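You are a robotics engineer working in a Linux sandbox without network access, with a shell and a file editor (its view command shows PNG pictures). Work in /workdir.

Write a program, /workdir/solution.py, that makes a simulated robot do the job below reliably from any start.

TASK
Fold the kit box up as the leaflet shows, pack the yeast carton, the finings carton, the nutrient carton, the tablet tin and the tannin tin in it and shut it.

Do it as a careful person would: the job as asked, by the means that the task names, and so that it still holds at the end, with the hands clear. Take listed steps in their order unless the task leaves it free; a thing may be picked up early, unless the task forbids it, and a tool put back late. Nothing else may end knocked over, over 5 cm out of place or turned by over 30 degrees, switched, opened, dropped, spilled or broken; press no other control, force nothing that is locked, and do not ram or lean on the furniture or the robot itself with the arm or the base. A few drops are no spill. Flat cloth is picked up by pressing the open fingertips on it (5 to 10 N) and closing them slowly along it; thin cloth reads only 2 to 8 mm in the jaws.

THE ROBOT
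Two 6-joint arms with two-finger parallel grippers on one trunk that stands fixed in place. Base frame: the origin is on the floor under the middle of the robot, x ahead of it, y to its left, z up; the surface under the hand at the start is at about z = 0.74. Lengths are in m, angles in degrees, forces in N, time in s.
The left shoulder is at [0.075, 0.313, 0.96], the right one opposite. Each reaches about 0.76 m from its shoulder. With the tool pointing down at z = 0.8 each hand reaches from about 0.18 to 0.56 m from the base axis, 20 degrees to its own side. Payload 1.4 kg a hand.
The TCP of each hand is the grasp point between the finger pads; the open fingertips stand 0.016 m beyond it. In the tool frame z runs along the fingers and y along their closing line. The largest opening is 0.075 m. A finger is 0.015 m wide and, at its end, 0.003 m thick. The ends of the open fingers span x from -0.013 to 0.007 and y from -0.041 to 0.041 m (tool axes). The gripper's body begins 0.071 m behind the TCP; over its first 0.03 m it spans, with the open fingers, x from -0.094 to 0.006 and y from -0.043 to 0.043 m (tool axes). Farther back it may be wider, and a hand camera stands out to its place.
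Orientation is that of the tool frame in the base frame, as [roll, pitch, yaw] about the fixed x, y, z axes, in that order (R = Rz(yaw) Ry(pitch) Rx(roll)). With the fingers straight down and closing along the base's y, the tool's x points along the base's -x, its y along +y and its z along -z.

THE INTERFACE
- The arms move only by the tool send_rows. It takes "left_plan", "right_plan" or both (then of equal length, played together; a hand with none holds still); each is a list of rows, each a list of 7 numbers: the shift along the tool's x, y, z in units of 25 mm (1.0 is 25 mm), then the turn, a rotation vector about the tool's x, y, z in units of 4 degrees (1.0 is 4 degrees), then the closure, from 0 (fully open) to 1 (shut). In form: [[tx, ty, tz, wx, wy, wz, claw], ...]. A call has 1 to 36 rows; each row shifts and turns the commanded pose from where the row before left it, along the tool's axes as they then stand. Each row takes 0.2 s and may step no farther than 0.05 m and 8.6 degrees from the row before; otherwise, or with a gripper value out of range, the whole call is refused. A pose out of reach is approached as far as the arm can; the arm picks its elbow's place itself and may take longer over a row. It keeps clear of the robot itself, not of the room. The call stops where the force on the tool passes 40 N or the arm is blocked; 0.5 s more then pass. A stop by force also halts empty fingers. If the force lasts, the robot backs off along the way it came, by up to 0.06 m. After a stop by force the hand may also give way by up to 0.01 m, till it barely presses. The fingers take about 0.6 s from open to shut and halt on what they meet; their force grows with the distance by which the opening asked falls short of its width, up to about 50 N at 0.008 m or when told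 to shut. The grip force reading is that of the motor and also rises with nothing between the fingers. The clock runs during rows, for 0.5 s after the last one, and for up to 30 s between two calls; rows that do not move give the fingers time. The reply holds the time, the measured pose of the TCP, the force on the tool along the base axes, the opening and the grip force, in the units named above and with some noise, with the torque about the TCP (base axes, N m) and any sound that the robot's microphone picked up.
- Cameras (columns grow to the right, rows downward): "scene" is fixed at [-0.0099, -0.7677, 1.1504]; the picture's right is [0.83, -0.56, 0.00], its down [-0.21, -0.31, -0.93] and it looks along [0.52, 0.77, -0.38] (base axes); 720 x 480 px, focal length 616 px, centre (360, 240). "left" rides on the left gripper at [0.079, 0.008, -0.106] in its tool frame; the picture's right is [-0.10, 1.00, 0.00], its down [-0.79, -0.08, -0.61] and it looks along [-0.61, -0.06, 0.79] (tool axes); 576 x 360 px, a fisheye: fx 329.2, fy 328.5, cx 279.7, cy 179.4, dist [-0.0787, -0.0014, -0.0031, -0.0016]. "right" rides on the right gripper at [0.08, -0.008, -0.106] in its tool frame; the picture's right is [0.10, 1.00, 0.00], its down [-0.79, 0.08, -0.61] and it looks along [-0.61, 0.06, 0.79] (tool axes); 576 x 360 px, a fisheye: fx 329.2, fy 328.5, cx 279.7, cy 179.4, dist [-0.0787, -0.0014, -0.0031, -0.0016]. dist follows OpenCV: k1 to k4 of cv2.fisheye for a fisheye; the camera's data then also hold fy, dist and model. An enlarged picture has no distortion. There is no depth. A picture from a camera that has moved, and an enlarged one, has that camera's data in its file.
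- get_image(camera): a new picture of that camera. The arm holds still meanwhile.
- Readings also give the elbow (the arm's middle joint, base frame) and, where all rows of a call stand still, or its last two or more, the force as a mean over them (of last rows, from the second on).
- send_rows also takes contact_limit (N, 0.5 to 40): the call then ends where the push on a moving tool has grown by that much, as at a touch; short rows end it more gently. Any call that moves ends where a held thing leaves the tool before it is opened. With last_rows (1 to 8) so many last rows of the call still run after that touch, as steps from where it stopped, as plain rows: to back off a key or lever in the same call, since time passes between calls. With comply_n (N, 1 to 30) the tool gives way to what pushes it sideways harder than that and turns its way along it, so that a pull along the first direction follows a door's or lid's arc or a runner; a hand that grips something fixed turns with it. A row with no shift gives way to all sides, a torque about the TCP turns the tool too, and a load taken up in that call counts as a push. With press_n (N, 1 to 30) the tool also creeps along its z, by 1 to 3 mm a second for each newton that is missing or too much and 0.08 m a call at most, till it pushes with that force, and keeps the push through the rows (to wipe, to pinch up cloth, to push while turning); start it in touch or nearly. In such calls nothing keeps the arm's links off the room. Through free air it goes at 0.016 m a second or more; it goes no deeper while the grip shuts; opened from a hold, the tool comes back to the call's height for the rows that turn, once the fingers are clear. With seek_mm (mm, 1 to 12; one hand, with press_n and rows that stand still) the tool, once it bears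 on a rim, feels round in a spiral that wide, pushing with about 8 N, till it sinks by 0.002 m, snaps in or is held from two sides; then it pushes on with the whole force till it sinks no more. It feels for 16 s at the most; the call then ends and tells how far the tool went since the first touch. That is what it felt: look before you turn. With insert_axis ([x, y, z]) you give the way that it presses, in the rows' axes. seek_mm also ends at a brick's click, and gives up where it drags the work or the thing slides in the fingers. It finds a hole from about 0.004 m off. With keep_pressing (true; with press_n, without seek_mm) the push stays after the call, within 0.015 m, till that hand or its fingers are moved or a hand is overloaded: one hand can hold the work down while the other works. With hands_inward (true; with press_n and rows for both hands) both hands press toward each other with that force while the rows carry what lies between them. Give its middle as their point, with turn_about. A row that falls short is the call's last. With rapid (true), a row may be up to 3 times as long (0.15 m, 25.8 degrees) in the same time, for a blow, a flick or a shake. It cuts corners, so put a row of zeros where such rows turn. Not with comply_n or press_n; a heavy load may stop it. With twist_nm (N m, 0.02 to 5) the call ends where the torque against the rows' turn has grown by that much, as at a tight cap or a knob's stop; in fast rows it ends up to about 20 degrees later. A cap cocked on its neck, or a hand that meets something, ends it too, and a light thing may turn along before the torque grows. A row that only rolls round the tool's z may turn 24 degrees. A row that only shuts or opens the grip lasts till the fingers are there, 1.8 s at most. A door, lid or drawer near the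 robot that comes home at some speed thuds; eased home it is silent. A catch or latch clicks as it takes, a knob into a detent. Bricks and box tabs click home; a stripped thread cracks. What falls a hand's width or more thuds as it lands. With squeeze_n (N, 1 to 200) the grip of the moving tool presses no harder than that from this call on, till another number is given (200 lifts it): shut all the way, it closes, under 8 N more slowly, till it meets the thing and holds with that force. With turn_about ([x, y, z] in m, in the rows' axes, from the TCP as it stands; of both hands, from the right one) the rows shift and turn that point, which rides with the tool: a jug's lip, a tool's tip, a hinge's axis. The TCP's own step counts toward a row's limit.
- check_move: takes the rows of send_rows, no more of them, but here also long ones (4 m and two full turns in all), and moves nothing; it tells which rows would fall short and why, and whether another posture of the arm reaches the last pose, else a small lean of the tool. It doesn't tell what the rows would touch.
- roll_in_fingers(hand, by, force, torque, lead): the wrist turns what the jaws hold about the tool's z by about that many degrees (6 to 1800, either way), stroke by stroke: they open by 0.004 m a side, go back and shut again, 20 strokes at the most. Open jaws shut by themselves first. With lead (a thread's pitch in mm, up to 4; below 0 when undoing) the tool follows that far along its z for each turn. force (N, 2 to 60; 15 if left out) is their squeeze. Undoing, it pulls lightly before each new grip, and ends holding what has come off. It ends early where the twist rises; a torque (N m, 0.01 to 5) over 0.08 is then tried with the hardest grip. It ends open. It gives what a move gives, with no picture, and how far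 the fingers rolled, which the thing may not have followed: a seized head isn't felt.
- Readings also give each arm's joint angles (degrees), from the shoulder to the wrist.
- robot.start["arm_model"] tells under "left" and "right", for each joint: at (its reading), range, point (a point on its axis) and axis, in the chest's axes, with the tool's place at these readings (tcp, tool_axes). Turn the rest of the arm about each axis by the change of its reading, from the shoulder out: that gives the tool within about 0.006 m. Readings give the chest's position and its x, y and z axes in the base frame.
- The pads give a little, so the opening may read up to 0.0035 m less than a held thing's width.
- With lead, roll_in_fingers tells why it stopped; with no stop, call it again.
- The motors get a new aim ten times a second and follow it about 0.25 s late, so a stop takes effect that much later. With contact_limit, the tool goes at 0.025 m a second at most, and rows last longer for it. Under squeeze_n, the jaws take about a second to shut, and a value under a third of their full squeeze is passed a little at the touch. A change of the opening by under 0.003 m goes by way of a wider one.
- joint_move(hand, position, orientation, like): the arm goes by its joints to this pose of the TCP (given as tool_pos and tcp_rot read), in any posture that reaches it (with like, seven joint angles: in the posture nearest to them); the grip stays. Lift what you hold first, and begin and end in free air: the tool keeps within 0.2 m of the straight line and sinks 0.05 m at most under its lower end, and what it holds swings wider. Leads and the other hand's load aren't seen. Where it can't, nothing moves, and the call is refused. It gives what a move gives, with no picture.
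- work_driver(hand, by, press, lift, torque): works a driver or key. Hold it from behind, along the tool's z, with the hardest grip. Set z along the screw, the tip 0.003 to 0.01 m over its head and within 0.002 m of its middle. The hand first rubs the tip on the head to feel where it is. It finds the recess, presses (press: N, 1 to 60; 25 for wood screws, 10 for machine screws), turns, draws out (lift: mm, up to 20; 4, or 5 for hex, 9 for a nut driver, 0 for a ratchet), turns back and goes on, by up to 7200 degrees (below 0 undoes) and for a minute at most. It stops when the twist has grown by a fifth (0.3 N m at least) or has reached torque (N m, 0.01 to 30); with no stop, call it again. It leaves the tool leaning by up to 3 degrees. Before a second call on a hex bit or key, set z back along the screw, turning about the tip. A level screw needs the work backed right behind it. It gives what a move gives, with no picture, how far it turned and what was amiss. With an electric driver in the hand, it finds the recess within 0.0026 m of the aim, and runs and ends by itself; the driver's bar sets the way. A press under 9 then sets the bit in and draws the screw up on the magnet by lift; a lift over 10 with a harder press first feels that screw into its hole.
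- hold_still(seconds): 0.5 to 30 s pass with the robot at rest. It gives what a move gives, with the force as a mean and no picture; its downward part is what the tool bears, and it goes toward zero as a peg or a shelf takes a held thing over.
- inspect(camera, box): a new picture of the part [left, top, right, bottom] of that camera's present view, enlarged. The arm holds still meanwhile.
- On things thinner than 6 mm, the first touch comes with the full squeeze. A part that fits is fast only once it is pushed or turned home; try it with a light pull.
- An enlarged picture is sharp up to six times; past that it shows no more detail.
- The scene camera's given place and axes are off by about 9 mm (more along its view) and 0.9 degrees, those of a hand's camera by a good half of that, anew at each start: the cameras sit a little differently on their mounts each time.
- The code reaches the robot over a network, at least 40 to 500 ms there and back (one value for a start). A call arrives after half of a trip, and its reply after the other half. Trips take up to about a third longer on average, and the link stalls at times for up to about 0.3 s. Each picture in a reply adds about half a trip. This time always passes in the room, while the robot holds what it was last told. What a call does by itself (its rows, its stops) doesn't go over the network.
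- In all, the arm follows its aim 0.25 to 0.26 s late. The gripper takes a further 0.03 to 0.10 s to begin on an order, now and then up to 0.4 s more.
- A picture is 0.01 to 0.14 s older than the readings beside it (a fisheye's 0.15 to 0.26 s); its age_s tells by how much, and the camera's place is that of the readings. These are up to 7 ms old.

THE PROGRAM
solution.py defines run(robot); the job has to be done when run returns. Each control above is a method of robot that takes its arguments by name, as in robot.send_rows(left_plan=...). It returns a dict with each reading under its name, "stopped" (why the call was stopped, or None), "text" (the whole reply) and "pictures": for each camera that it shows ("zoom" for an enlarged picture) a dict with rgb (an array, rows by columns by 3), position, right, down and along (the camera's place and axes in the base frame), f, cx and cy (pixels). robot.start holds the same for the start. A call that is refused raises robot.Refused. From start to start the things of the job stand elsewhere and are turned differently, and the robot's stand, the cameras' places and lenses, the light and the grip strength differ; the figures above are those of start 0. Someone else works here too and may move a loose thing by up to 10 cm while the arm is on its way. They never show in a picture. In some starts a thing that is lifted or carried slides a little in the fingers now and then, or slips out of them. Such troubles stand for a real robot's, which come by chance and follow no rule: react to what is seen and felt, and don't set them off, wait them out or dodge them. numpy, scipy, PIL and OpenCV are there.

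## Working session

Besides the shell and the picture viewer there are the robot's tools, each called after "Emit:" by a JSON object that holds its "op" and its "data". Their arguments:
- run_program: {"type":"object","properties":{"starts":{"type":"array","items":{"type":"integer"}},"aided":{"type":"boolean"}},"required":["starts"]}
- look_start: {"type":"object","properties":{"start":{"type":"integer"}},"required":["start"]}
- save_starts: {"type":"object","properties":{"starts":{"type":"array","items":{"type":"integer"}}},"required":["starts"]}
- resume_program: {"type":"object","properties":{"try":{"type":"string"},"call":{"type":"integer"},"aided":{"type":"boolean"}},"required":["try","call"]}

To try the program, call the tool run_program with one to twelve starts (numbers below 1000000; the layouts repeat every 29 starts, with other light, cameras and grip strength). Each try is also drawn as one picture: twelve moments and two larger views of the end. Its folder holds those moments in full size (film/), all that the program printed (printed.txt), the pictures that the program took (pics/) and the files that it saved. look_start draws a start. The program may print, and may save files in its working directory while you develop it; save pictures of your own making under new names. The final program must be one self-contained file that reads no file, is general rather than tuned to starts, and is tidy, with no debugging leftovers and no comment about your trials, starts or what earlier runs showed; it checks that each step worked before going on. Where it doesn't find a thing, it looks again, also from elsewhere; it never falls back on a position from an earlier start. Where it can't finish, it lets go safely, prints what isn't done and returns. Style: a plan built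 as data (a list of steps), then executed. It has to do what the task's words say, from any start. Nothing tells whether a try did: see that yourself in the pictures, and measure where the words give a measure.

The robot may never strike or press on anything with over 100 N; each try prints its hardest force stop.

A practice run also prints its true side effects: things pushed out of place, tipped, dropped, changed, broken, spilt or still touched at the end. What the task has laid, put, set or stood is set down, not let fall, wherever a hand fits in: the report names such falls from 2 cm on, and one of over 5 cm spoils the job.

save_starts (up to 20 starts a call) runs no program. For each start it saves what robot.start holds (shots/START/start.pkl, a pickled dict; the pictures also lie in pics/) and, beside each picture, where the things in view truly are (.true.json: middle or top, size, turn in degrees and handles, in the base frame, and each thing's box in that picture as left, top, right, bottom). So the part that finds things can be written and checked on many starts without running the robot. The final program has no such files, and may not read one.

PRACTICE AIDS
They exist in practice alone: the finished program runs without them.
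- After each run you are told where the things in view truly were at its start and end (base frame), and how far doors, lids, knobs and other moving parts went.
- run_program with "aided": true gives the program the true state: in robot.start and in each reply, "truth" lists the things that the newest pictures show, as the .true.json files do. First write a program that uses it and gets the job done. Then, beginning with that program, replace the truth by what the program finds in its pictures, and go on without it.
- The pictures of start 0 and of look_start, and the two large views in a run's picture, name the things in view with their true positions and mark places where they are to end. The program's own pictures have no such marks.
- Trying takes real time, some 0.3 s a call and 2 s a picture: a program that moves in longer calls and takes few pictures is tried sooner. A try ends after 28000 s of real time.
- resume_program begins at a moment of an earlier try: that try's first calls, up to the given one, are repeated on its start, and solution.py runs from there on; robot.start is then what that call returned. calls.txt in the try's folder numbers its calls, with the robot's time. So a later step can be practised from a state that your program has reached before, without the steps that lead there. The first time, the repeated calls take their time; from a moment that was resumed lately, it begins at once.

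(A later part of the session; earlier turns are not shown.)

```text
truly, parts that move: kit box lid turns from 90 (shut) to 0 (open) degrees: 0 at the start, -0.1 to 0.2 on the way, -0 at the end; kit box right lid wing turns from 90 (shut) to 0 (open) degrees: 0 at the start, 0 to 0.2 on the way, 0.1 at the end; kit box back wall turns from 90 (shut) to 0 (open) degrees: -0 at the start, -0.4 to 4.8 on the way, -0 at the end; kit box lid flap turns from 90 (shut) to 0 (open) degrees: 0 at the start, 0 to 0 on the way, 0 at the end; kit box right back ear turns from 90 (shut) to 0 (open) degrees: 0 at the start, -18.8 to 142.5 on the way, 73.4 at the end; kit box left lid wing turns from 90 (shut) to 0 (open) degrees: 0 at the start, 0 to 0.3 on the way, 0.3 at the end; kit box left back ear turns from 90 (shut) to 0 (open) degrees: 0 at the start, -19.1 to 134.2 on the way, 68.4 at the end; kit box right side turns from 90 (shut) to 0 (open) degrees: 0 at the start, 0 to 144.4 on the way, 82.9 at the end
blank True 3 [ 264. -350.] 4 (277, -329, 741, 4.0, 0)
room 58 edge 0.103 [(array([0.4, 0.1]), -14), (array([ 0.5, -0.3]), -3)]
  STOP 268 row 9 (left hand): the arm was blocked (hand on something outside)
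  STOP 276 row 9 (left hand): the arm was blocked (hand on something outside)
  STOP 725 row 31 (left hand): the arm was blocked
  STOP 986 row 4 (left hand): the arm was blocked
  STOP 1056 row 2 (left hand): the arm was blocked (hand on something outside)
  STOP 1059 row 2 (left hand): the arm was blocked (hand on something outside)
  STOP 1087 row 3 (left hand): the arm was blocked
FAILED 9 roll the front wall over and lock its tabs [] {'box': (320, -292, 742, -6.0, 0), 'back ear+': 73.4, 'wing-': 0.3, 'back ear-': 68.4, 'side+': 82.9, 'side-': 83.1, 'front': 52.1, 'top': 33.8, 'inner': 74.4, 'front ear+': 81.9, 'front ear-': 82.1}
0:208 1:252 2:296 3:339 4:376 5:388 6:388 7:431 8:577 9:1145
real 2543 cpu 151 clock 2329.6

start 53: the program ran to its end; ended at 2504 s after 1148 calls; force stops 1, the hardest at 40 N; side effects: none; picture: runs/083_start53/film.png
truly, at the start (base frame, m): kit box middle [0.317, -0.347, 0.741], turned 5.0 degrees; yeast carton middle [0.394, 0.055, 0.754], turned 99.0 degrees; kit box inside top [0.317, -0.345, 0.743], turned 5.0 degrees; finings carton middle [0.458, 0.108, 0.755], turned 99.0 degrees; nutrient carton middle [0.536, 0.079, 0.755], turned 99.0 degrees; tablet tin middle [0.378, 0.148, 0.755], turned 99.0 degrees; tannin tin middle [0.52, 0.172, 0.755], turned 99.0 degrees; kit box lid middle [0.301, -0.14, 0.741], turned to 0.0 degrees (shut 90.0, open 0.0); kit box back wall middle [0.309, -0.241, 0.741], turned to -0.0 degrees (shut 90.0, open 0.0); kit box left lid wing middle [0.185, -0.146, 0.741], turned to 0.0 degrees (shut 90.0, open 0.0); kit box lid flap middle [0.293, -0.044, 0.741], turned to 0.0 degrees (shut 90.0, open 0.0); kit box right lid wing middle [0.416, -0.128, 0.741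], turned to 0.0 degrees (shut 90.0, open 0.0); kit box left back ear middle [0.183, -0.251, 0.741], turned to 0.0 degrees (shut 90.0, open 0.0); kit box right back ear middle [0.434, -0.231, 0.741], turned to 0.0 degrees (shut 90.0, open 0.0); kit box left side middle [0.191, -0.357, 0.741], turned to 0.0 degrees (shut 90.0, open 0.0); kit box right side middle [0.443, -0.336, 0.741], turned to 0.0 degrees (shut 90.0, open 0.0)
truly, at the end (base frame, m): kit box middle [0.286, -0.295, 0.741], turned 6.0 degrees; yeast carton middle [0.391, 0.077, 0.754], turned 94.0 degrees; kit box inside top [0.286, -0.293, 0.743], turned 6.0 degrees; finings carton middle [0.459, 0.125, 0.755], turned 95.0 degrees; nutrient carton middle [0.534, 0.089, 0.755], turned 94.0 degrees; tablet tin middle [0.384, 0.171, 0.755], turned 95.0 degrees; tannin tin middle [0.527, 0.182, 0.755], turned 95.0 degrees; kit box wall top middle [0.298, -0.406, 0.784], turned to 33.9 degrees (shut 90.0, open 0.0); kit box inner wall middle [0.295, -0.383, 0.795], turned to 74.4 degrees (shut 90.0, open 0.0); kit box front wall middle [0.296, -0.391, 0.761], turned to 52.7 degrees (shut 90.0, open 0.0); kit box left front ear middle [0.219, -0.384, 0.769], turned to 82.1 degrees (shut 90.0, open 0.0); kit box right front ear middle [0.372, -0.37, 0.77], turned to 80.4 degrees (shut 90.0, open 0.0); kit box left side middle [0.182, -0.305, 0.766], turned to 82.9 degrees (shut 90.0, open 0.0); kit box right side middle [0.391, -0.284, 0.766], turned to 80.6 degrees (shut 90.0, open 0.0); kit box left back ear middle [0.198, -0.213, 0.769], turned to 63.7 degrees (shut 90.0, open 0.0); kit box right back ear middle [0.357, -0.201, 0.77], turned to 73.0 degrees (shut 90.0, open 0.0)
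truly, parts that move: kit box lid turns from 90 (shut) to 0 (open) degrees: 0 at the start, -0.2 to 0.2 on the way, -0 at the end; kit box back wall turns from 90 (shut) to 0 (open) degrees: -0 at the start, -1.2 to 3.1 on the way, 0 at the end; kit box left lid wing turns from 90 (shut) to 0 (open) degrees: 0 at the start, 0 to 0.2 on the way, 0.2 at the end; kit box lid flap turns from 90 (shut) to 0 (open) degrees: 0 at the start, 0 to 0 on the way, 0 at the end; kit box right lid wing turns from 90 (shut) to 0 (open) degrees: 0 at the start, 0 to 0.2 on the way, 0.1 at the end; kit box left back ear turns from 90 (shut) to 0 (open) degrees: 0 at the start, -17.6 to 128.4 on the way, 63.7 at the end; kit box right back ear turns from 90 (shut) to 0 (open) degrees: 0 at the start, -10.7 to 143.2 on the way, 73 at the end; kit box left side turns from 90 (shut) to 0 (open) degrees: 0 at the start, 0 to 142.6 on the way, 82.9 at the end
blank True 3 [ 312. -332.] 4 (317, -347, 741, 5.0, 0)
room 57 edge 0.15 [(array([0.5, 0.1]), -82), (array([ 0.6, -0.3]), 9)]
  STOP 175 row 3 (left hand): the arm was blocked (hand on something outside)
  STOP 236 row 9 (left hand): the arm was blocked (hand on something outside)
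  STOP 244 row 9 (left hand): the arm was blocked (hand on something outside)
  STOP 725 row 9 (left hand): the arm was blocked (hand on something outside)
  STOP 751 row 3 (right hand): the force on the tool passed its limit at 40 N 
  STOP 1074 row 7 (left hand): the arm was blocked (hand on the other arm)
  STOP 1076 row 5 (left hand): the arm was blocked (hand on the other arm)
  STOP 1083 row 5 (left hand): the arm was blocked (hand on the other arm)
  STOP 1130 row 9 (left hand): the arm was blocked (hand on something outside)
FAILED 9 roll the front wall over and lock its tabs [] {'box': (286, -295, 741, 6.0, 0), 'back ear-': 63.7, 'back ear+': 73.0, 'side-': 82.9, 'side+': 80.6, 'front ear+': 80.4, 'front': 52.7, 'top': 33.9, 'inner': 74.4, 'front ear-': 82.2}
0:157 1:220 2:266 3:297 4:324 5:334 6:353 7:467 8:672 9:1136
real 2621 cpu 182 clock 2503.6

start 34: the program ran to its end; ended at 2695 s after 1032 calls; force stops 1, the hardest at 40 N; side effects: kit box lid is still touched; kit box flap is still touched; picture: runs/083_start34/film.png
truly, at the start (base frame, m): kit box middle [0.402, -0.283, 0.741], turned 177.0 degrees; yeast carton middle [0.449, 0.094, 0.754], turned -105.0 degrees; kit box inside top [0.402, -0.285, 0.743], turned 177.0 degrees; finings carton middle [0.369, 0.073, 0.755], turned -105.0 degrees; nutrient carton middle [0.311, 0.132, 0.755], turned -105.0 degrees; tablet tin middle [0.425, 0.004, 0.755], turned -105.0 degrees; tannin tin middle [0.286, 0.042, 0.755], turned -105.0 degrees; goods tray middle [0.369, 0.073, 0.746], turned -105.0 degrees; kit box right front ear middle [0.283, -0.168, 0.741], turned to -0.0 degrees (shut 90.0, open 0.0); kit box right side middle [0.276, -0.275, 0.741], turned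 to 0.0 degrees (shut 90.0, open 0.0); kit box front wall middle [0.408, -0.177, 0.741], turned to -0.0 degrees (shut 90.0, open 0.0); kit box wall top middle [0.41, -0.149, 0.741], turned to -0.0 degrees (shut 90.0, open 0.0); kit box inner wall middle [0.412, -0.122, 0.741], turned to -0.0 degrees (shut 90.0, open 0.0); kit box right back ear middle [0.27, -0.381, 0.741], turned to 0.0 degrees (shut 90.0, open 0.0); kit box back wall middle [0.396, -0.389, 0.741], turned to -0.0 degrees (shut 90.0, open 0.0); kit box left front ear middle [0.534, -0.183, 0.741], turned to -0.0 degrees (shut 90.0, open 0.0)
truly, at the end (base frame, m): kit box middle [0.218, -0.142, 0.741], turned 158.0 degrees; yeast carton middle [0.191, -0.094, 0.753], turned -22.0 degrees; kit box inside top [0.218, -0.144, 0.743], turned 158.0 degrees; finings carton middle [0.258, -0.126, 0.754], turned 157.0 degrees; nutrient carton middle [0.202, -0.17, 0.754], turned 158.0 degrees; tablet tin middle [0.151, -0.151, 0.754], turned -56.0 degrees; tannin tin middle [0.255, -0.196, 0.754], turned -83.0 degrees; kit box back wall middle [0.188, -0.218, 0.766], turned to 90.4 degrees (shut 90.0, open 0.0); kit box left lid wing middle [0.307, -0.179, 0.774], turned to 93.3 degrees (shut 90.0, open 0.0); kit box left side middle [0.313, -0.18, 0.766], turned to 89.4 degrees (shut 90.0, open 0.0); kit box lid middle [0.217, -0.146, 0.793], turned to 88.1 degrees (shut 90.0, open 0.0)
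truly, parts that move: kit box right front ear turns from 90 (shut) to 0 (open) degrees: -0 at the start, -15.3 to 134.7 on the way, 89.6 at the end; kit box right side turns from 90 (shut) to 0 (open) degrees: 0 at the start, 0 to 143.4 on the way, 89.2 at the end; kit box front wall turns from 90 (shut) to 0 (open) degrees: -0 at the start, -0.2 to 90.5 on the way, 89.4 at the end; kit box wall top turns from 90 (shut) to 0 (open) degrees: -0 at the start, -0 to 97.8 on the way, 83.9 at the end; kit box inner wall turns from 90 (shut) to 0 (open) degrees: -0 at the start, -0.2 to 110.6 on the way, 95.2 at the end; kit box right back ear turns from 90 (shut) to 0 (open) degrees: 0 at the start, -15.7 to 172 on the way, 90 at the end; kit box back wall turns from 90 (shut) to 0 (open) degrees: -0 at the start, -0.7 to 91.4 on the way, 90.4 at the end; kit box left front ear turns from 90 (shut) to 0 (open) degrees: -0 at the start, -12.3 to 140.3 on the way, 89.6 at the end
blank True 3 [ 390. -290.] 180 (402, -283, 741, 177.0, 0)
room 57 edge 0.24 [(array([0.4, 0.1]), 78), (array([ 0.7, -0.3]), 17)]
  STOP 454 row 5 (left hand): the arm was blocked (hand on something outside)
  STOP 457 row 6 (left hand): the arm was blocked (hand on something outside)
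  STOP 756 row 3 (right hand): the force on the tool passed its limit at 40 N 
GROSS 1015 shut_lid [-2. -2.  0.] {'back': -5, 'lid': 53, 'flap': 43, 'back ear+': -50, 'side-': -8, 'back ear-': -15}
GROSS 1031 shut_lid [-1. -2.  1.] {'side+': 8, 'back ear+': -52, 'back ear-': -10, 'wing-': 8}
0:181 1:206 2:234 3:262 4:277 5:277 6:286 7:360 8:406 9:516 10:530 11:558 12:627 13:702 14:736 15:788 16:810 17:862 18:888 19:914 20:941 21:947 22:1031
real 2736 cpu 277 clock 2694.5

start 37: the program ran to its end; ended at 2985 s after 1209 calls; force stops 4, the hardest at 43 N; side effects: kit tray was pushed out of place; kit box roll is still touched; picture: runs/083_start37/film.png
truly, at the start (base frame, m): kit box middle [0.346, -0.168, 0.741], turned 177.0 degrees; yeast carton middle [0.406, 0.272, 0.754], turned 48.0 degrees; kit box inside top [0.346, -0.17, 0.743], turned 177.0 degrees; finings carton middle [0.488, 0.255, 0.755], turned 48.0 degrees; nutrient carton middle [0.513, 0.176, 0.755], turned 48.0 degrees; tablet tin middle [0.469, 0.342, 0.755], turned 48.0 degrees; tannin tin middle [0.576, 0.246, 0.755], turned 48.0 degrees; kit box right front ear middle [0.227, -0.053, 0.741], turned to -0.0 degrees (shut 90.0, open 0.0); kit box wall top middle [0.354, -0.034, 0.741], turned to -0.0 degrees (shut 90.0, open 0.0); kit box front wall middle [0.353, -0.062, 0.741], turned to -0.0 degrees (shut 90.0, open 0.0); kit box inner wall middle [0.356, -0.007, 0.741], turned to -0.0 degrees (shut 90.0, open 0.0); kit box right side middle [0.22, -0.161, 0.741], turned to 0.0 degrees (shut 90.0, open 0.0); goods tray middle [0.488, 0.255, 0.746], turned 48.0 degrees; kit box left front ear middle [0.479, -0.068, 0.741], turned to -0.0 degrees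 (shut 90.0, open 0.0); kit box right back ear middle [0.214, -0.266, 0.741], turned to 0.0 degrees (shut 90.0, open 0.0); kit box left side middle [0.472, -0.176, 0.741], turned to 0.0 degrees (shut 90.0, open 0.0)
truly, at the end (base frame, m): kit box middle [0.342, 0.331, 0.741], turned 170.0 degrees; yeast carton middle [0.296, 0.342, 0.753], turned -8.0 degrees; kit box inside top [0.342, 0.33, 0.743], turned 170.0 degrees; finings carton middle [0.375, 0.341, 0.754], turned 2.0 degrees; nutrient carton middle [0.336, 0.271, 0.754], turned -9.0 degrees; tablet tin middle [0.276, 0.296, 0.754], turned 51.0 degrees; tannin tin middle [0.401, 0.289, 0.754], turned 69.0 degrees; kit box wall top middle [0.355, 0.409, 0.79], turned to 93.1 degrees (shut 90.0, open 0.0); kit box inner wall middle [0.355, 0.405, 0.766], turned to 86.1 degrees (shut 90.0, open 0.0); kit box front wall middle [0.356, 0.412, 0.766], turned to 89.4 degrees (shut 90.0, open 0.0); kit box left front ear middle [0.427, 0.397, 0.766], turned to 89.6 degrees (shut 90.0, open 0.0); kit box right back ear middle [0.256, 0.268, 0.766], turned to 92.1 degrees (shut 90.0, open 0.0); kit box back wall middle [0.325, 0.227, 0.743], turned to 3.9 degrees (shut 90.0, open 0.0); kit box left back ear middle [0.402, 0.241, 0.766], turned to 88.4 degrees (shut 90.0, open 0.0); kit box left side middle [0.442, 0.315, 0.766], turned to 89.6 degrees (shut 90.0, open 0.0); kit box right side middle [0.242, 0.348, 0.766], turned to 89.6 degrees (shut 90.0, open 0.0)
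truly, parts that move: kit box right front ear turns from 90 (shut) to 0 (open) degrees: -0 at the start, -6.4 to 128.9 on the way, 89.6 at the end; kit box wall top turns from 90 (shut) to 0 (open) degrees: -0 at the start, -0.2 to 97.3 on the way, 93.1 at the end; kit box front wall turns from 90 (shut) to 0 (open) degrees: -0 at the start, -0.2 to 92.5 on the way, 89.4 at the end; kit box inner wall turns from 90 (shut) to 0 (open) degrees: -0 at the start, -0.1 to 110.6 on the way, 86.1 at the end; kit box right side turns from 90 (shut) to 0 (open) degrees: 0 at the start, 0 to 140 on the way, 89.6 at the end; kit box left front ear turns from 90 (shut) to 0 (open) degrees: -0 at the start, -11.4 to 140.3 on the way, 89.6 at the end; kit box right back ear turns from 90 (shut) to 0 (open) degrees: 0 at the start, -6.5 to 172 on the way, 92.1 at the end; kit box left side turns from 90 (shut) to 0 (open) degrees: 0 at the start, 0 to 141.1 on the way, 89.6 at the end
nd): the arm was blocked
  STOP 448 row 12 (left hand): the force on the tool passed its limit at 40 N 
  STOP 603 row 5 (right hand): the arm was blocked (hand on something outside)
  STOP 605 row 8 (right hand): the arm was blocked (hand on something outside)
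  STOP 632 row 7 (right hand): the arm was blocked (hand on something outside)
GROSS 953 shut_lid [2. 5. 0.] {'back': -4, 'lid': 4, 'flap': 52, 'wing+': 4, 'back ear-': -6}
  STOP 961 row 13 (right hand): the force on the tool passed its limit at 43 N 
GROSS 983 shut_lid [1. 1. 0.] {'lid': -11, 'flap': 36, 'wing-': -8}
  STOP 990 row 16 (right hand): the force on the tool passed its limit at 40 N 
GROSS 1131 shut_lid [ -14. -175.    0.] {'back': 88, 'lid': 48, 'flap': 55, 'wing+': 9, 'side-': 42, 'back ear-': 4, 'wing-': -13}
GROSS 1149 shut_lid [  43. -269.   18.] {'back': 64, 'lid': 18, 'flap': 63, 'side+': 8, 'wing+': -70, 'side-': 42, 'back ear-': 5, 'wing-': -13}
  STOP 1152 row 8 (left hand): the force on the tool passed its limit at 40 N 
GROSS 1164 hold_down [ -43. -161.   -0.] {'back': 75, 'lid': 23, 'flap': 63, 'wing+': -68, 'side-': 42, 'back ear-': 14, 'wing-': -11}
GROSS 1178 shut_lid [-35. -41.  -1.] {'back': 129, 'lid': -14, 'flap': 60, 'wing+': -20, 'side-': 4, 'back ear-': 6, 'wing-': -11}
GROSS 1190 shut_lid [-1. -1. -0.] {'back': 7, 'lid': -11, 'flap': 64, 'wing-': -5}
GROSS 1201 arrange [-0.  1.  1.] {'lid': -4, 'flap': 62}
                         ~~~~~~~~~~~~~^^^^^^
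  File "solution.py", line 2278, in push_lid
    self.mover.follow(arm, lid.path(*pair))
    ~~~~~~~~~~~~~~~~~^^^^^^^^^^^^^^^^^^^^^^
  File "solution.py", line 691, in follow
    stopped = self.send({arm: aims + aims[-1:] * rest}, **options)
  File "solution.py", line 644, in send
    reply = self.play(steps[:36], **options)
  File "solution.py", line 628, in play
    reply = self.reply = self.robot.send_rows(**{arm.side + '_plan': [arm.row(*step[arm]) for step in steps] for arm in steps[0]}, **options)
                         ~~~~~~~~~~~~~~~~~~~~^^^^^^^^^^^^^^^^^^^^^^^^^^^^^^^^^^^^^^^^^^^^^^^^^^^^^^^^^^^^^^^^^^^^^^^^^^^^^^^^^^^^^^^^^^^^^^^^
  File "solution.py", line 2899, in g
    if time.time()-self.t0>3250: raise RuntimeError('REAL TIME CAP')
                                 ^^^^^^^^^^^^^^^^^^^^^^^^^^^^^^^^^^^
RuntimeError: REAL TIME CAP

0:187 1:202 2:229 3:244 4:260 5:269 6:278 7:352 8:375 9:441 10:455 11:483 12:573 13:641 14:680 15:729 16:755 17:780 18:805 19:848 20:892 21:894
real 3251 cpu 517 clock 2984.8

start 41: the program ran to its end; ended at 2449 s after 1049 calls; force stops 1, the hardest at 40 N; side effects: none; picture: runs/083_start41/film.png
truly, at the start (base frame, m): kit box middle [0.392, -0.08, 0.741], turned 173.0 degrees; yeast carton middle [0.502, 0.306, 0.754], turned -12.0 degrees; kit box inside top [0.392, -0.082, 0.743], turned 173.0 degrees; finings carton middle [0.528, 0.227, 0.755], turned -12.0 degrees; nutrient carton middle [0.472, 0.165, 0.755], turned -12.0 degrees; tablet tin middle [0.594, 0.287, 0.755], turned -12.0 degrees; tannin tin middle [0.564, 0.146, 0.755], turned -12.0 degrees; kit box right side middle [0.267, -0.064, 0.741], turned to 0.0 degrees (shut 90.0, open 0.0); kit box right back ear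 middle [0.254, -0.169, 0.741], turned to 0.0 degrees (shut 90.0, open 0.0); kit box right front ear middle [0.281, 0.042, 0.741], turned to -0.0 degrees (shut 90.0, open 0.0); kit box back wall middle [0.379, -0.186, 0.741], turned to -0.0 degrees (shut 90.0, open 0.0); kit box front wall middle [0.406, 0.025, 0.741], turned to -0.0 degrees (shut 90.0, open 0.0); kit box wall top middle [0.409, 0.053, 0.741], turned to -0.0 degrees (shut 90.0, open 0.0); kit box right lid wing middle [0.251, -0.274, 0.741], turned to 0.0 degrees (shut 90.0, open 0.0); kit box inner wall middle [0.413, 0.08, 0.741], turned to -0.0 degrees (shut 90.0, open 0.0); kit box lid middle [0.366, -0.286, 0.741], turned to 0.0 degrees (shut 90.0, open 0.0)
truly, at the end (base frame, m): kit box middle [0.336, -0.067, 0.741], turned -170.0 degrees; kit box inside top [0.336, -0.069, 0.743], turned -170.0 degrees; kit box right back ear middle [0.276, -0.157, 0.766], turned to 89.7 degrees (shut 90.0, open 0.0); kit box back wall middle [0.35, -0.149, 0.766], turned to 87.6 degrees (shut 90.0, open 0.0); goods tray middle [0.528, 0.227, 0.746], turned -12.0 degrees; kit box left back ear middle [0.422, -0.132, 0.766], turned to 89.7 degrees (shut 90.0, open 0.0)
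truly, parts that move: kit box right side turns from 90 (shut) to 0 (open) degrees: 0 at the start, 0 to 142 on the way, 89.7 at the end; kit box right back ear turns from 90 (shut) to 0 (open) degrees: 0 at the start, -15.8 to 172 on the way, 89.7 at the end; kit box right front ear turns from 90 (shut) to 0 (open) degrees: -0 at the start, -15.8 to 130.5 on the way, 89.6 at the end; kit box back wall turns from 90 (shut) to 0 (open) degrees: -0 at the start, -1.2 to 90.7 on the way, 87.6 at the end; kit box front wall turns from 90 (shut) to 0 (open) degrees: -0 at the start, -0.3 to 92.4 on the way, 89.4 at the end; kit box wall top turns from 90 (shut) to 0 (open) degrees: -0 at the start, -0.3 to 97.5 on the way, 88.3 at the end; kit box right lid wing turns from 90 (shut) to 0 (open) degrees: 0 at the start, 0 to 163.8 on the way, 91.6 at the end; kit box inner wall turns from 90 (shut) to 0 (open) degrees: -0 at the start, -0.4 to 110.5 on the way, 90.8 at the end
blank True 3 [402. -74.] 172 (392, -80, 741, 173.0, 0)
room 58 edge 0.195 [(array([0.5, 0.2]), -14), (array([ 0.6, -0.2]), -11)]
  STOP 198 row 7 (right hand): the arm was blocked
  STOP 200 row 9 (right hand): the arm was blocked (hand on something outside)
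  STOP 201 row 10 (right hand): the arm was blocked
  STOP 555 row 10 (left hand): the force on the tool passed its limit at 40 N 
  STOP 677 row 4 (right hand): the arm was blocked (hand on something outside)
  STOP 722 row 8 (right hand): the arm was blocked (hand on something outside)
  STOP 748 row 8 (right hand): the arm was blocked (hand on something outside)
0:207 1:221 2:249 3:263 4:279 5:288 6:288 7:439 8:473 9:547 10:577 11:606 12:667 13:768 14:815 15:850 16:875 17:898 18:931 19:957 20:984 21:986 22:1048
real 2519 cpu 236 clock 2449.2

start 42: the program ran to its end; ended at 2204 s after 952 calls; force stops 5, the hardest at 45 N; side effects: none; picture: runs/083_start42/film.png
truly, at the start (base frame, m): kit box middle [0.36, -0.288, 0.741], turned -163.0 degrees; yeast carton middle [0.464, 0.176, 0.754], turned -120.0 degrees; kit box inside top [0.361, -0.289, 0.743], turned -163.0 degrees; finings carton middle [0.381, 0.176, 0.755], turned -120.0 degrees; nutrient carton middle [0.339, 0.248, 0.755], turned -120.0 degrees; tablet tin middle [0.418, 0.095, 0.755], turned -120.0 degrees; tannin tin middle [0.293, 0.166, 0.755], turned -120.0 degrees; kit box front wall middle [0.329, -0.186, 0.741], turned to -0.0 degrees (shut 90.0, open 0.0); kit box wall top middle [0.321, -0.159, 0.741], turned to -0.0 degrees (shut 90.0, open 0.0); kit box inner wall middle [0.313, -0.133, 0.741], turned to -0.0 degrees (shut 90.0, open 0.0); kit box left front ear middle [0.45, -0.148, 0.741], turned to -0.0 degrees (shut 90.0, open 0.0); kit box left side middle [0.481, -0.251, 0.741], turned to 0.0 degrees (shut 90.0, open 0.0); kit box right front ear middle [0.208, -0.221, 0.741], turned to -0.0 degrees (shut 90.0, open 0.0); kit box right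 side middle [0.239, -0.324, 0.741], turned to 0.0 degrees (shut 90.0, open 0.0); kit box back wall middle [0.391, -0.389, 0.741], turned to -0.0 degrees (shut 90.0, open 0.0); goods tray middle [0.381, 0.176, 0.746], turned -120.0 degrees
truly, at the end (base frame, m): kit box middle [0.386, -0.139, 0.741], turned 175.0 degrees; kit box inside top [0.386, -0.141, 0.743], turned 175.0 degrees; kit box right back ear middle [0.306, -0.211, 0.766], turned to 90.0 degrees (shut 90.0, open 0.0); kit box back wall middle [0.379, -0.221, 0.766], turned to 87.6 degrees (shut 90.0, open 0.0); goods tray middle [0.382, 0.174, 0.746], turned -120.0 degrees; kit box lid middle [0.385, -0.146, 0.787], turned to 94.8 degrees (shut 90.0, open 0.0); kit box right lid wing middle [0.289, -0.136, 0.768], turned to 90.8 degrees (shut 90.0, open 0.0); kit box right side middle [0.285, -0.131, 0.766], turned to 89.7 degrees (shut 90.0, open 0.0)
truly, parts that move: kit box front wall turns from 90 (shut) to 0 (open) degrees: -0 at the start, -0.2 to 90.5 on the way, 89.4 at the end; kit box wall top turns from 90 (shut) to 0 (open) degrees: -0 at the start, -0 to 102.2 on the way, 89.2 at the end; kit box inner wall turns from 90 (shut) to 0 (open) degrees: -0 at the start, -0.3 to 111.1 on the way, 90 at the end; kit box left front ear turns from 90 (shut) to 0 (open) degrees: -0 at the start, -11.8 to 139 on the way, 89.6 at the end; kit box left side turns from 90 (shut) to 0 (open) degrees: 0 at the start, 0 to 140.2 on the way, 89.7 at the end; kit box right front ear turns from 90 (shut) to 0 (open) degrees: -0 at the start, -7 to 135.4 on the way, 89.6 at the end; kit box right side turns from 90 (shut) to 0 (open) degrees: 0 at the start, 0 to 139.5 on the way, 89.7 at the end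; kit box back wall turns from 90 (shut) to 0 (open) degrees: -0 at the start, -1.5 to 90.6 on the way, 87.6 at the end
blank True 3 [ 354. -284.] 196 (360, -288, 741, -163.0, 0)
room 58 edge 0.184 [(array([0.4, 0.2]), -34), (array([ 0.6, -0.3]), 11)]
  STOP 113 row 6 (right hand): the force on the tool passed its limit at 40 N 
  STOP 317 row 4 (left hand): the force on the tool passed its limit at 45 N 
  STOP 321 row 3 (left hand): the force on the tool passed its limit at 40 N 
  STOP 325 row 7 (left hand): the arm was blocked (hand on something outside)
  STOP 350 row 3 (left hand): the force on the tool passed its limit at 40 N 
  STOP 354 row 6 (left hand): the arm was blocked (hand on something outside)
  STOP 414 row 3 (left hand): the force on the tool passed its limit at 40 N 
  STOP 607 row 6 (right hand): the arm was blocked (hand on something outside)
  STOP 608 row 9 (right hand): the arm was blocked
  STOP 620 row 7 (right hand): the arm was blocked (hand on something outside)
GROSS 914 lower_lid [3. 5. 1.] {'back ear+': -22, 'back ear-': -23}
GROSS 938 shut_lid [2. 1. 1.] {'flap': 5, 'back ear+': -19, 'side-': 4, 'back ear-': -25}
0:140 1:166 2:194 3:208 4:223 5:232 6:241 7:296 8:369 9:454 10:468 11:483 12:567 13:629 14:666 15:714 16:737 17:762 18:786 19:821 20:846 21:878 22:951
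real 2286 cpu 221 clock 2203.6

start 43: the program ran to its end; ended at 2461 s after 972 calls; force stops 1, the hardest at 40 N; side effects: tablet tin was let fall 3 cm into its place; picture: runs/083_start43/film.png
truly, at the start (base frame, m): kit box middle [0.307, -0.121, 0.741], turned -165.0 degrees; yeast carton middle [0.271, 0.138, 0.754], turned 148.0 degrees; kit box inside top [0.308, -0.123, 0.743], turned -165.0 degrees; finings carton middle [0.273, 0.221, 0.755], turned 148.0 degrees; nutrient carton middle [0.346, 0.26, 0.755], turned 148.0 degrees; tablet tin middle [0.191, 0.187, 0.755], turned 148.0 degrees; tannin tin middle [0.266, 0.31, 0.755], turned 148.0 degrees; kit box wall top middle [0.272, 0.008, 0.741], turned to -0.0 degrees (shut 90.0, open 0.0); kit box front wall middle [0.279, -0.019, 0.741], turned to -0.0 degrees (shut 90.0, open 0.0); kit box inner wall middle [0.265, 0.035, 0.741], turned to -0.0 degrees (shut 90.0, open 0.0); goods tray middle [0.273, 0.221, 0.746], turned 148.0 degrees; kit box right front ear middle [0.158, -0.051, 0.741], turned to -0.0 degrees (shut 90.0, open 0.0); kit box left front ear middle [0.401, 0.015, 0.741], turned to -0.0 degrees (shut 90.0, open 0.0); kit box right side middle [0.185, -0.154, 0.741], turned to 0.0 degrees (shut 90.0, open 0.0); kit box left side middle [0.429, -0.088, 0.741], turned to 0.0 degrees (shut 90.0, open 0.0); kit box back wall middle [0.335, -0.224, 0.741], turned to -0.0 degrees (shut 90.0, open 0.0)
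truly, at the end (base frame, m): kit box middle [0.339, -0.064, 0.741], turned -163.0 degrees; kit box inside top [0.339, -0.066, 0.743], turned -163.0 degrees; goods tray middle [0.273, 0.223, 0.746], turned 149.0 degrees; kit box right back ear middle [0.292, -0.161, 0.765], turned to 89.5 degrees (shut 90.0, open 0.0); kit box back wall middle [0.363, -0.143, 0.766], turned to 87.6 degrees (shut 90.0, open 0.0)
truly, parts that move: kit box wall top turns from 90 (shut) to 0 (open) degrees: -0 at the start, -0 to 112.1 on the way, 92.9 at the end; kit box front wall turns from 90 (shut) to 0 (open) degrees: -0 at the start, -2.1 to 90.5 on the way, 89.4 at the end; kit box inner wall turns from 90 (shut) to 0 (open) degrees: -0 at the start, -0 to 110.7 on the way, 86.2 at the end; kit box right front ear turns from 90 (shut) to 0 (open) degrees: -0 at the start, -4.9 to 130.9 on the way, 89.6 at the end; kit box left front ear turns from 90 (shut) to 0 (open) degrees: -0 at the start, -14.2 to 141.1 on the way, 89.6 at the end; kit box right side turns from 90 (shut) to 0 (open) degrees: 0 at the start, 0 to 138.1 on the way, 91.3 at the end; kit box left side turns from 90 (shut) to 0 (open) degrees: 0 at the start, 0 to 143 on the way, 91.1 at the end; kit box back wall turns from 90 (shut) to 0 (open) degrees: -0 at the start, -1.1 to 90.6 on the way, 87.6 at the end
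blank True 3 [ 306. -116.] 196 (307, -121, 741, -165.0, 0)
room 57 edge 0.127 [(array([0.3, 0.2]), -30), (array([ 0.5, -0.1]), -7)]
  STOP 631 row 2 (right hand): the force on the tool passed its limit at 40 N 
GROSS 971 shut_lid [ 4. -4. -0.] {'back': 5, 'lid': -7, 'wing+': -16, 'side-': 4, 'wing-': -21}
0:135 1:149 2:177 3:192 4:268 5:277 6:286 7:327 8:373 9:469 10:483 11:511 12:603 13:649 14:689 15:738 16:764 17:805 18:845 19:871 20:907 21:909 22:971
real 2499 cpu 237 clock 2461.1

start 45: the program ran to its end; ended at 2036 s after 886 calls; force stops 1, the hardest at 40 N; side effects: none; picture: runs/083_start45/film.png
truly, at the start (base frame, m): kit box middle [0.414, -0.172, 0.741], turned 165.0 degrees; yeast carton middle [0.408, 0.117, 0.754], turned 137.0 degrees; kit box inside top [0.413, -0.173, 0.743], turned 165.0 degrees; finings carton middle [0.426, 0.198, 0.755], turned 137.0 degrees; nutrient carton middle [0.506, 0.222, 0.755], turned 137.0 degrees; tablet tin middle [0.339, 0.181, 0.755], turned 137.0 degrees; tannin tin middle [0.437, 0.286, 0.755], turned 137.0 degrees; kit box right side middle [0.292, -0.139, 0.741], turned to 0.0 degrees (shut 90.0, open 0.0); kit box right front ear middle [0.32, -0.035, 0.741], turned to -0.0 degrees (shut 90.0, open 0.0); kit box front wall middle [0.441, -0.069, 0.741], turned to -0.0 degrees (shut 90.0, open 0.0); kit box right back ear middle [0.265, -0.241, 0.741], turned to 0.0 degrees (shut 90.0, open 0.0); kit box wall top middle [0.448, -0.042, 0.741], turned to -0.0 degrees (shut 90.0, open 0.0); kit box inner wall middle [0.456, -0.016, 0.741], turned to -0.0 degrees (shut 90.0, open 0.0); kit box back wall middle [0.386, -0.274, 0.741], turned to -0.0 degrees (shut 90.0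, open 0.0); goods tray middle [0.426, 0.198, 0.746], turned 137.0 degrees; kit box left side middle [0.536, -0.204, 0.741], turned to 0.0 degrees (shut 90.0, open 0.0)
truly, at the end (base frame, m): kit box middle [0.35, -0.083, 0.741], turned 178.0 degrees; yeast carton middle [0.302, -0.052, 0.753], turned 179.0 degrees; kit box inside top [0.35, -0.085, 0.743], turned 178.0 degrees; finings carton middle [0.381, -0.055, 0.754], turned 178.0 degrees; nutrient carton middle [0.505, 0.227, 0.755], turned 134.0 degrees; tablet tin middle [0.336, 0.194, 0.755], turned 134.0 degrees; tannin tin middle [0.439, 0.294, 0.755], turned 134.0 degrees; kit box lid flap middle [0.339, -0.335, 0.879], turned to 32.9 degrees (shut 90.0, open 0.0); kit box lid middle [0.342, -0.266, 0.816], turned to -0.2 degrees (shut 90.0, open 0.0); kit box right lid wing middle [0.246, -0.253, 0.833], turned to 93.3 degrees (shut 90.0, open 0.0); kit box left lid wing middle [0.444, -0.262, 0.832], turned to 75.6 degrees (shut 90.0, open 0.0); goods tray middle [0.424, 0.207, 0.746], turned 134.0 degrees; kit box back wall middle [0.345, -0.185, 0.756], turned to 36.3 degrees (shut 90.0, open 0.0); kit box right back ear middle [0.272, -0.156, 0.767], turned to 94.5 degrees (shut 90.0, open 0.0); kit box left back ear middle [0.42, -0.163, 0.766], turned to 93.7 degrees (shut 90.0, open 0.0)
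truly, parts that move: kit box right side turns from 90 (shut) to 0 (open) degrees: 0 at the start, 0 to 143.2 on the way, 88.7 at the end; kit box right front ear turns from 90 (shut) to 0 (open) degrees: -0 at the start, -15.2 to 128.2 on the way, 89.6 at the end; kit box front wall turns from 90 (shut) to 0 (open) degrees: -0 at the start, -0.2 to 92.7 on the way, 89.5 at the end; kit box right back ear turns from 90 (shut) to 0 (open) degrees: 0 at the start, -15.7 to 172 on the way, 94.5 at the end; kit box wall top turns from 90 (shut) to 0 (open) degrees: -0 at the start, -0.3 to 97.2 on the way, 80.7 at the end; kit box inner wall turns from 90 (shut) to 0 (open) degrees: -0 at the start, -0.1 to 110.1 on the way, 98.4 at the end; kit box back wall turns from 90 (shut) to 0 (open) degrees: -0 at the start, -1.5 to 90.7 on the way, 36.3 at the end; kit box left side turns from 90 (shut) to 0 (open) degrees: 0 at the start, 0 to 141 on the way, 90.6 at the end
blank True 3 [ 420. -170.] 164 (414, -172, 741, 165.0, 0)
room 57 edge 0.195 [(array([0.4, 0.2]), -42), (array([ 0.6, -0.2]), 5)]
  STOP 130 row 7 (right hand): the force on the tool passed its limit at 40 N 
FAILED 18 pack the nutrient carton ['nutrient carton'] {'box': (350, -83, 741, 178.0, 0), 'side+': 88.7, 'front ear+': 89.6, 'front': 89.5, 'back ear+': 94.5, 'top': 80.7, 'inner': 98.4, 'back': 36.3, 'side-': 90.6, 'wing+': 93.3, 'flap': 32.9, 'wing-': 75.6, 'back ear-': 93.7, 'front ear-': 89.6}
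0:168 1:197 2:225 3:240 4:255 5:264 6:264 7:365 8:401 9:476 10:490 11:505 12:578 13:626 14:674 15:733 16:776 17:800 18:884
real 2007 cpu 178 clock 2035.8

start 47: the program ran to its end; ended at 2382 s after 948 calls; force stops 2, the hardest at 40 N; side effects: none; picture: runs/083_start47/film.png
truly, at the start (base frame, m): kit box middle [0.334, -0.183, 0.741], turned 171.0 degrees; yeast carton middle [0.348, 0.28, 0.754], turned -39.0 degrees; kit box inside top [0.333, -0.185, 0.743], turned 171.0 degrees; finings carton middle [0.335, 0.198, 0.755], turned -39.0 degrees; nutrient carton middle [0.257, 0.169, 0.755], turned -39.0 degrees; tablet tin middle [0.42, 0.221, 0.755], turned -39.0 degrees; tannin tin middle [0.33, 0.109, 0.755], turned -39.0 degrees; goods tray middle [0.335, 0.198, 0.746], turned -39.0 degrees; kit box right front ear middle [0.227, -0.056, 0.741], turned to -0.0 degrees (shut 90.0, open 0.0); kit box right side middle [0.209, -0.162, 0.741], turned to 0.0 degrees (shut 90.0, open 0.0); kit box front wall middle [0.351, -0.078, 0.741], turned to -0.0 degrees (shut 90.0, open 0.0); kit box wall top middle [0.356, -0.051, 0.741], turned to -0.0 degrees (shut 90.0, open 0.0); kit box inner wall middle [0.36, -0.024, 0.741], turned to -0.0 degrees (shut 90.0, open 0.0); kit box right back ear middle [0.192, -0.266, 0.741], turned to 0.0 degrees (shut 90.0, open 0.0); kit box back wall middle [0.316, -0.288, 0.741], turned to -0.0 degrees (shut 90.0, open 0.0); kit box left front ear middle [0.476, -0.098, 0.741], turned to -0.0 degrees (shut 90.0, open 0.0)
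truly, at the end (base frame, m): kit box middle [0.456, -0.068, 0.741], turned 170.0 degrees; goods tray middle [0.334, 0.199, 0.746], turned -39.0 degrees; kit box right back ear middle [0.37, -0.133, 0.766], turned to 90.2 degrees (shut 90.0, open 0.0); kit box back wall middle [0.443, -0.15, 0.766], turned to 87.9 degrees (shut 90.0, open 0.0)
truly, parts that move: kit box right front ear turns from 90 (shut) to 0 (open) degrees: -0 at the start, -4.2 to 128.6 on the way, 89.6 at the end; kit box right side turns from 90 (shut) to 0 (open) degrees: 0 at the start, 0 to 137.6 on the way, 89.7 at the end; kit box front wall turns from 90 (shut) to 0 (open) degrees: -0 at the start, -0.2 to 90.5 on the way, 89.4 at the end; kit box wall top turns from 90 (shut) to 0 (open) degrees: -0 at the start, -0 to 108.3 on the way, 90.4 at the end; kit box inner wall turns from 90 (shut) to 0 (open) degrees: -0 at the start, -4.2 to 110.6 on the way, 88.8 at the end; kit box right back ear turns from 90 (shut) to 0 (open) degrees: 0 at the start, -4.3 to 172 on the way, 90.2 at the end; kit box back wall turns from 90 (shut) to 0 (open) degrees: -0 at the start, -0.9 to 90.6 on the way, 87.9 at the end; kit box left front ear turns from 90 (shut) to 0 (open) degrees: -0 at the start, -11.6 to 142.9 on the way, 89.6 at the end
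blank True 3 [ 330. -188.] 168 (334, -183, 741, 171.0, 0)
room 58 edge 0.15 [(array([0.3, 0.2]), -38), (array([ 0.6, -0.2]), -13)]
  STOP 127 row 7 (right hand): the arm was blocked (hand on something outside)
  STOP 128 row 10 (right hand): the arm was blocked (hand on something outside)
  STOP 454 row 2 (right hand): the force on the tool passed its limit at 40 N 
  STOP 550 row 2 (right hand): the force on the tool passed its limit at 40 N 
0:210 1:236 2:264 3:291 4:317 5:326 6:335 7:377 8:401 9:475 10:503 11:532 12:602 13:673 14:718 15:753 16:773 17:795 18:820 19:848 20:871 21:877 22:947
real 2363 cpu 215 clock 2382.0

start 52: the program ran to its end; ended at 3293 s after 1263 calls; force stops 4, the hardest at 40 N; side effects: none; picture: runs/083_start52/film.png
truly, at the start (base frame, m): kit box middle [0.397, -0.278, 0.741], turned 149.0 degrees; yeast carton middle [0.296, 0.172, 0.754], turned -6.0 degrees; kit box inside top [0.396, -0.28, 0.743], turned 149.0 degrees; finings carton middle [0.33, 0.096, 0.755], turned -6.0 degrees; nutrient carton middle [0.282, 0.028, 0.755], turned -6.0 degrees; tablet tin middle [0.389, 0.162, 0.755], turned -6.0 degrees; tannin tin middle [0.375, 0.019, 0.755], turned -6.0 degrees; goods tray middle [0.33, 0.096, 0.746], turned -6.0 degrees; kit box right side middle [0.289, -0.213, 0.741], turned to 0.0 degrees (shut 90.0, open 0.0); kit box right front ear middle [0.345, -0.121, 0.741], turned to -0.0 degrees (shut 90.0, open 0.0); kit box right back ear middle [0.235, -0.303, 0.741], turned to 0.0 degrees (shut 90.0, open 0.0); kit box front wall middle [0.452, -0.188, 0.741], turned to -0.0 degrees (shut 90.0, open 0.0); kit box wall top middle [0.467, -0.164, 0.741], turned to -0.0 degrees (shut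 90.0, open 0.0); kit box back wall middle [0.342, -0.369, 0.741], turned to -0.0 degrees (shut 90.0, open 0.0); kit box inner wall middle [0.481, -0.14, 0.741], turned to -0.0 degrees (shut 90.0, open 0.0); kit box right lid wing middle [0.189, -0.398, 0.741], turned to 0.0 degrees (shut 90.0, open 0.0)
truly, at the end (base frame, m): kit box middle [0.374, -0.162, 0.741], turned -178.0 degrees; kit box inside top [0.374, -0.163, 0.743], turned -178.0 degrees; kit box back wall middle [0.377, -0.243, 0.766], turned to 90.4 degrees (shut 90.0, open 0.0); kit box left back ear middle [0.451, -0.236, 0.766], turned to 94.0 degrees (shut 90.0, open 0.0); kit box lid middle [0.374, -0.166, 0.791], turned to 89.6 degrees (shut 90.0, open 0.0); kit box right back ear middle [0.302, -0.24, 0.766], turned to 94.6 degrees (shut 90.0, open 0.0); kit box left lid wing middle [0.489, -0.16, 0.797], turned to -20.2 degrees (shut 90.0, open 0.0); kit box left side middle [0.476, -0.159, 0.766], turned to 89.2 degrees (shut 90.0, open 0.0); kit box right lid wing middle [0.279, -0.166, 0.772], turned to 95.4 degrees (shut 90.0, open 0.0); kit box right side middle [0.272, -0.165, 0.766], turned to 89.4 degrees (shut 90.0, open 0.0); kit box wall top middle [0.372, -0.083, 0.79], turned to 91.4 degrees (shut 90.0, open 0.0); kit box lid flap middle [0.372, -0.09, 0.77], turned to 90.6 degrees (shut 90.0, open 0.0); kit box inner wall middle [0.372, -0.087, 0.766], turned to 87.7 degrees (shut 90.0, open 0.0); kit box left front ear middle [0.444, -0.081, 0.766], turned to 89.6 degrees (shut 90.0, open 0.0); kit box front wall middle [0.372, -0.08, 0.766], turned to 89.4 degrees (shut 90.0, open 0.0); kit box right front ear middle [0.299, -0.085, 0.766], turned to 89.6 degrees (shut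 90.0, open 0.0)
truly, parts that move: kit box right side turns from 90 (shut) to 0 (open) degrees: 0 at the start, 0 to 144.2 on the way, 89.4 at the end; kit box right front ear turns from 90 (shut) to 0 (open) degrees: -0 at the start, -18.6 to 127 on the way, 89.6 at the end; kit box right back ear turns from 90 (shut) to 0 (open) degrees: 0 at the start, -18.9 to 172 on the way, 94.6 at the end; kit box front wall turns from 90 (shut) to 0 (open) degrees: -0 at the start, -0.2 to 90.6 on the way, 89.4 at the end; kit box wall top turns from 90 (shut) to 0 (open) degrees: -0 at the start, -0.2 to 101.6 on the way, 91.4 at the end; kit box back wall turns from 90 (shut) to 0 (open) degrees: -0 at the start, -0.5 to 91.6 on the way, 90.4 at the end; kit box inner wall turns from 90 (shut) to 0 (open) degrees: -0 at the start, -0 to 111.1 on the way, 87.7 at the end; kit box right lid wing turns from 90 (shut) to 0 (open) degrees: 0 at the start, 0 to 169.3 on the way, 95.4 at the end
blank True 3 [ 402. -278.] 148 (397, -278, 741, 149.0, 0)
room 59 edge 0.108 [(array([0.3, 0.1]), -6), (array([ 0.6, -0.3]), 17)]
  STOP 308 row 8 (right hand): the force on the tool passed its limit at 40 N 
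  STOP 410 row 3 (left hand): the force on the tool passed its limit at 40 N 
  STOP 486 row 4 (left hand): the force on the tool passed its limit at 40 N 
  STOP 497 row 6 (left hand): the arm was blocked (hand on something outside)
  STOP 500 row 7 (left hand): the force on the tool passed its limit at 40 N 
  STOP 620 row 9 (left hand): the arm was blocked (hand on something outside)
GROSS 1252 shut_lid [-0.  2.  0.] {'flap': -25, 'side-': 16, 'back ear-': -18}
tart + (q - start) * s), opening) for s in shares], free=True)
           ~~~~~~~~~~~^^^^^^^^^^^^^^^^^^^^^^^^^^^^^^^^^^^^^^^^^^^^^^^^^^^^^^^^^^^^^^^^^^^^^^^^^^^^^^^^^^^^^^^^^^^^
  File "solution.py", line 691, in follow
    stopped = self.send({arm: aims + aims[-1:] * rest}, **options)
  File "solution.py", line 644, in send
    reply = self.play(steps[:36], **options)
  File "solution.py", line 628, in play
    reply = self.reply = self.robot.send_rows(**{arm.side + '_plan': [arm.row(*step[arm]) for step in steps] for arm in steps[0]}, **options)
                         ~~~~~~~~~~~~~~~~~~~~^^^^^^^^^^^^^^^^^^^^^^^^^^^^^^^^^^^^^^^^^^^^^^^^^^^^^^^^^^^^^^^^^^^^^^^^^^^^^^^^^^^^^^^^^^^^^^^^
  File "solution.py", line 2899, in g
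    if time.time()-self.t0>3250: raise RuntimeError('REAL TIME CAP')
                                 ^^^^^^^^^^^^^^^^^^^^^^^^^^^^^^^^^^^
RuntimeError: REAL TIME CAP

0:180 1:222 2:248 3:276 4:304 5:313 6:322 7:391 8:452 9:588 10:602 11:639 12:699 13:746 14:781 15:834 16:857 17:883 18:911 19:949 20:976 21:980
real 3252 cpu 303 clock 3292.7
```

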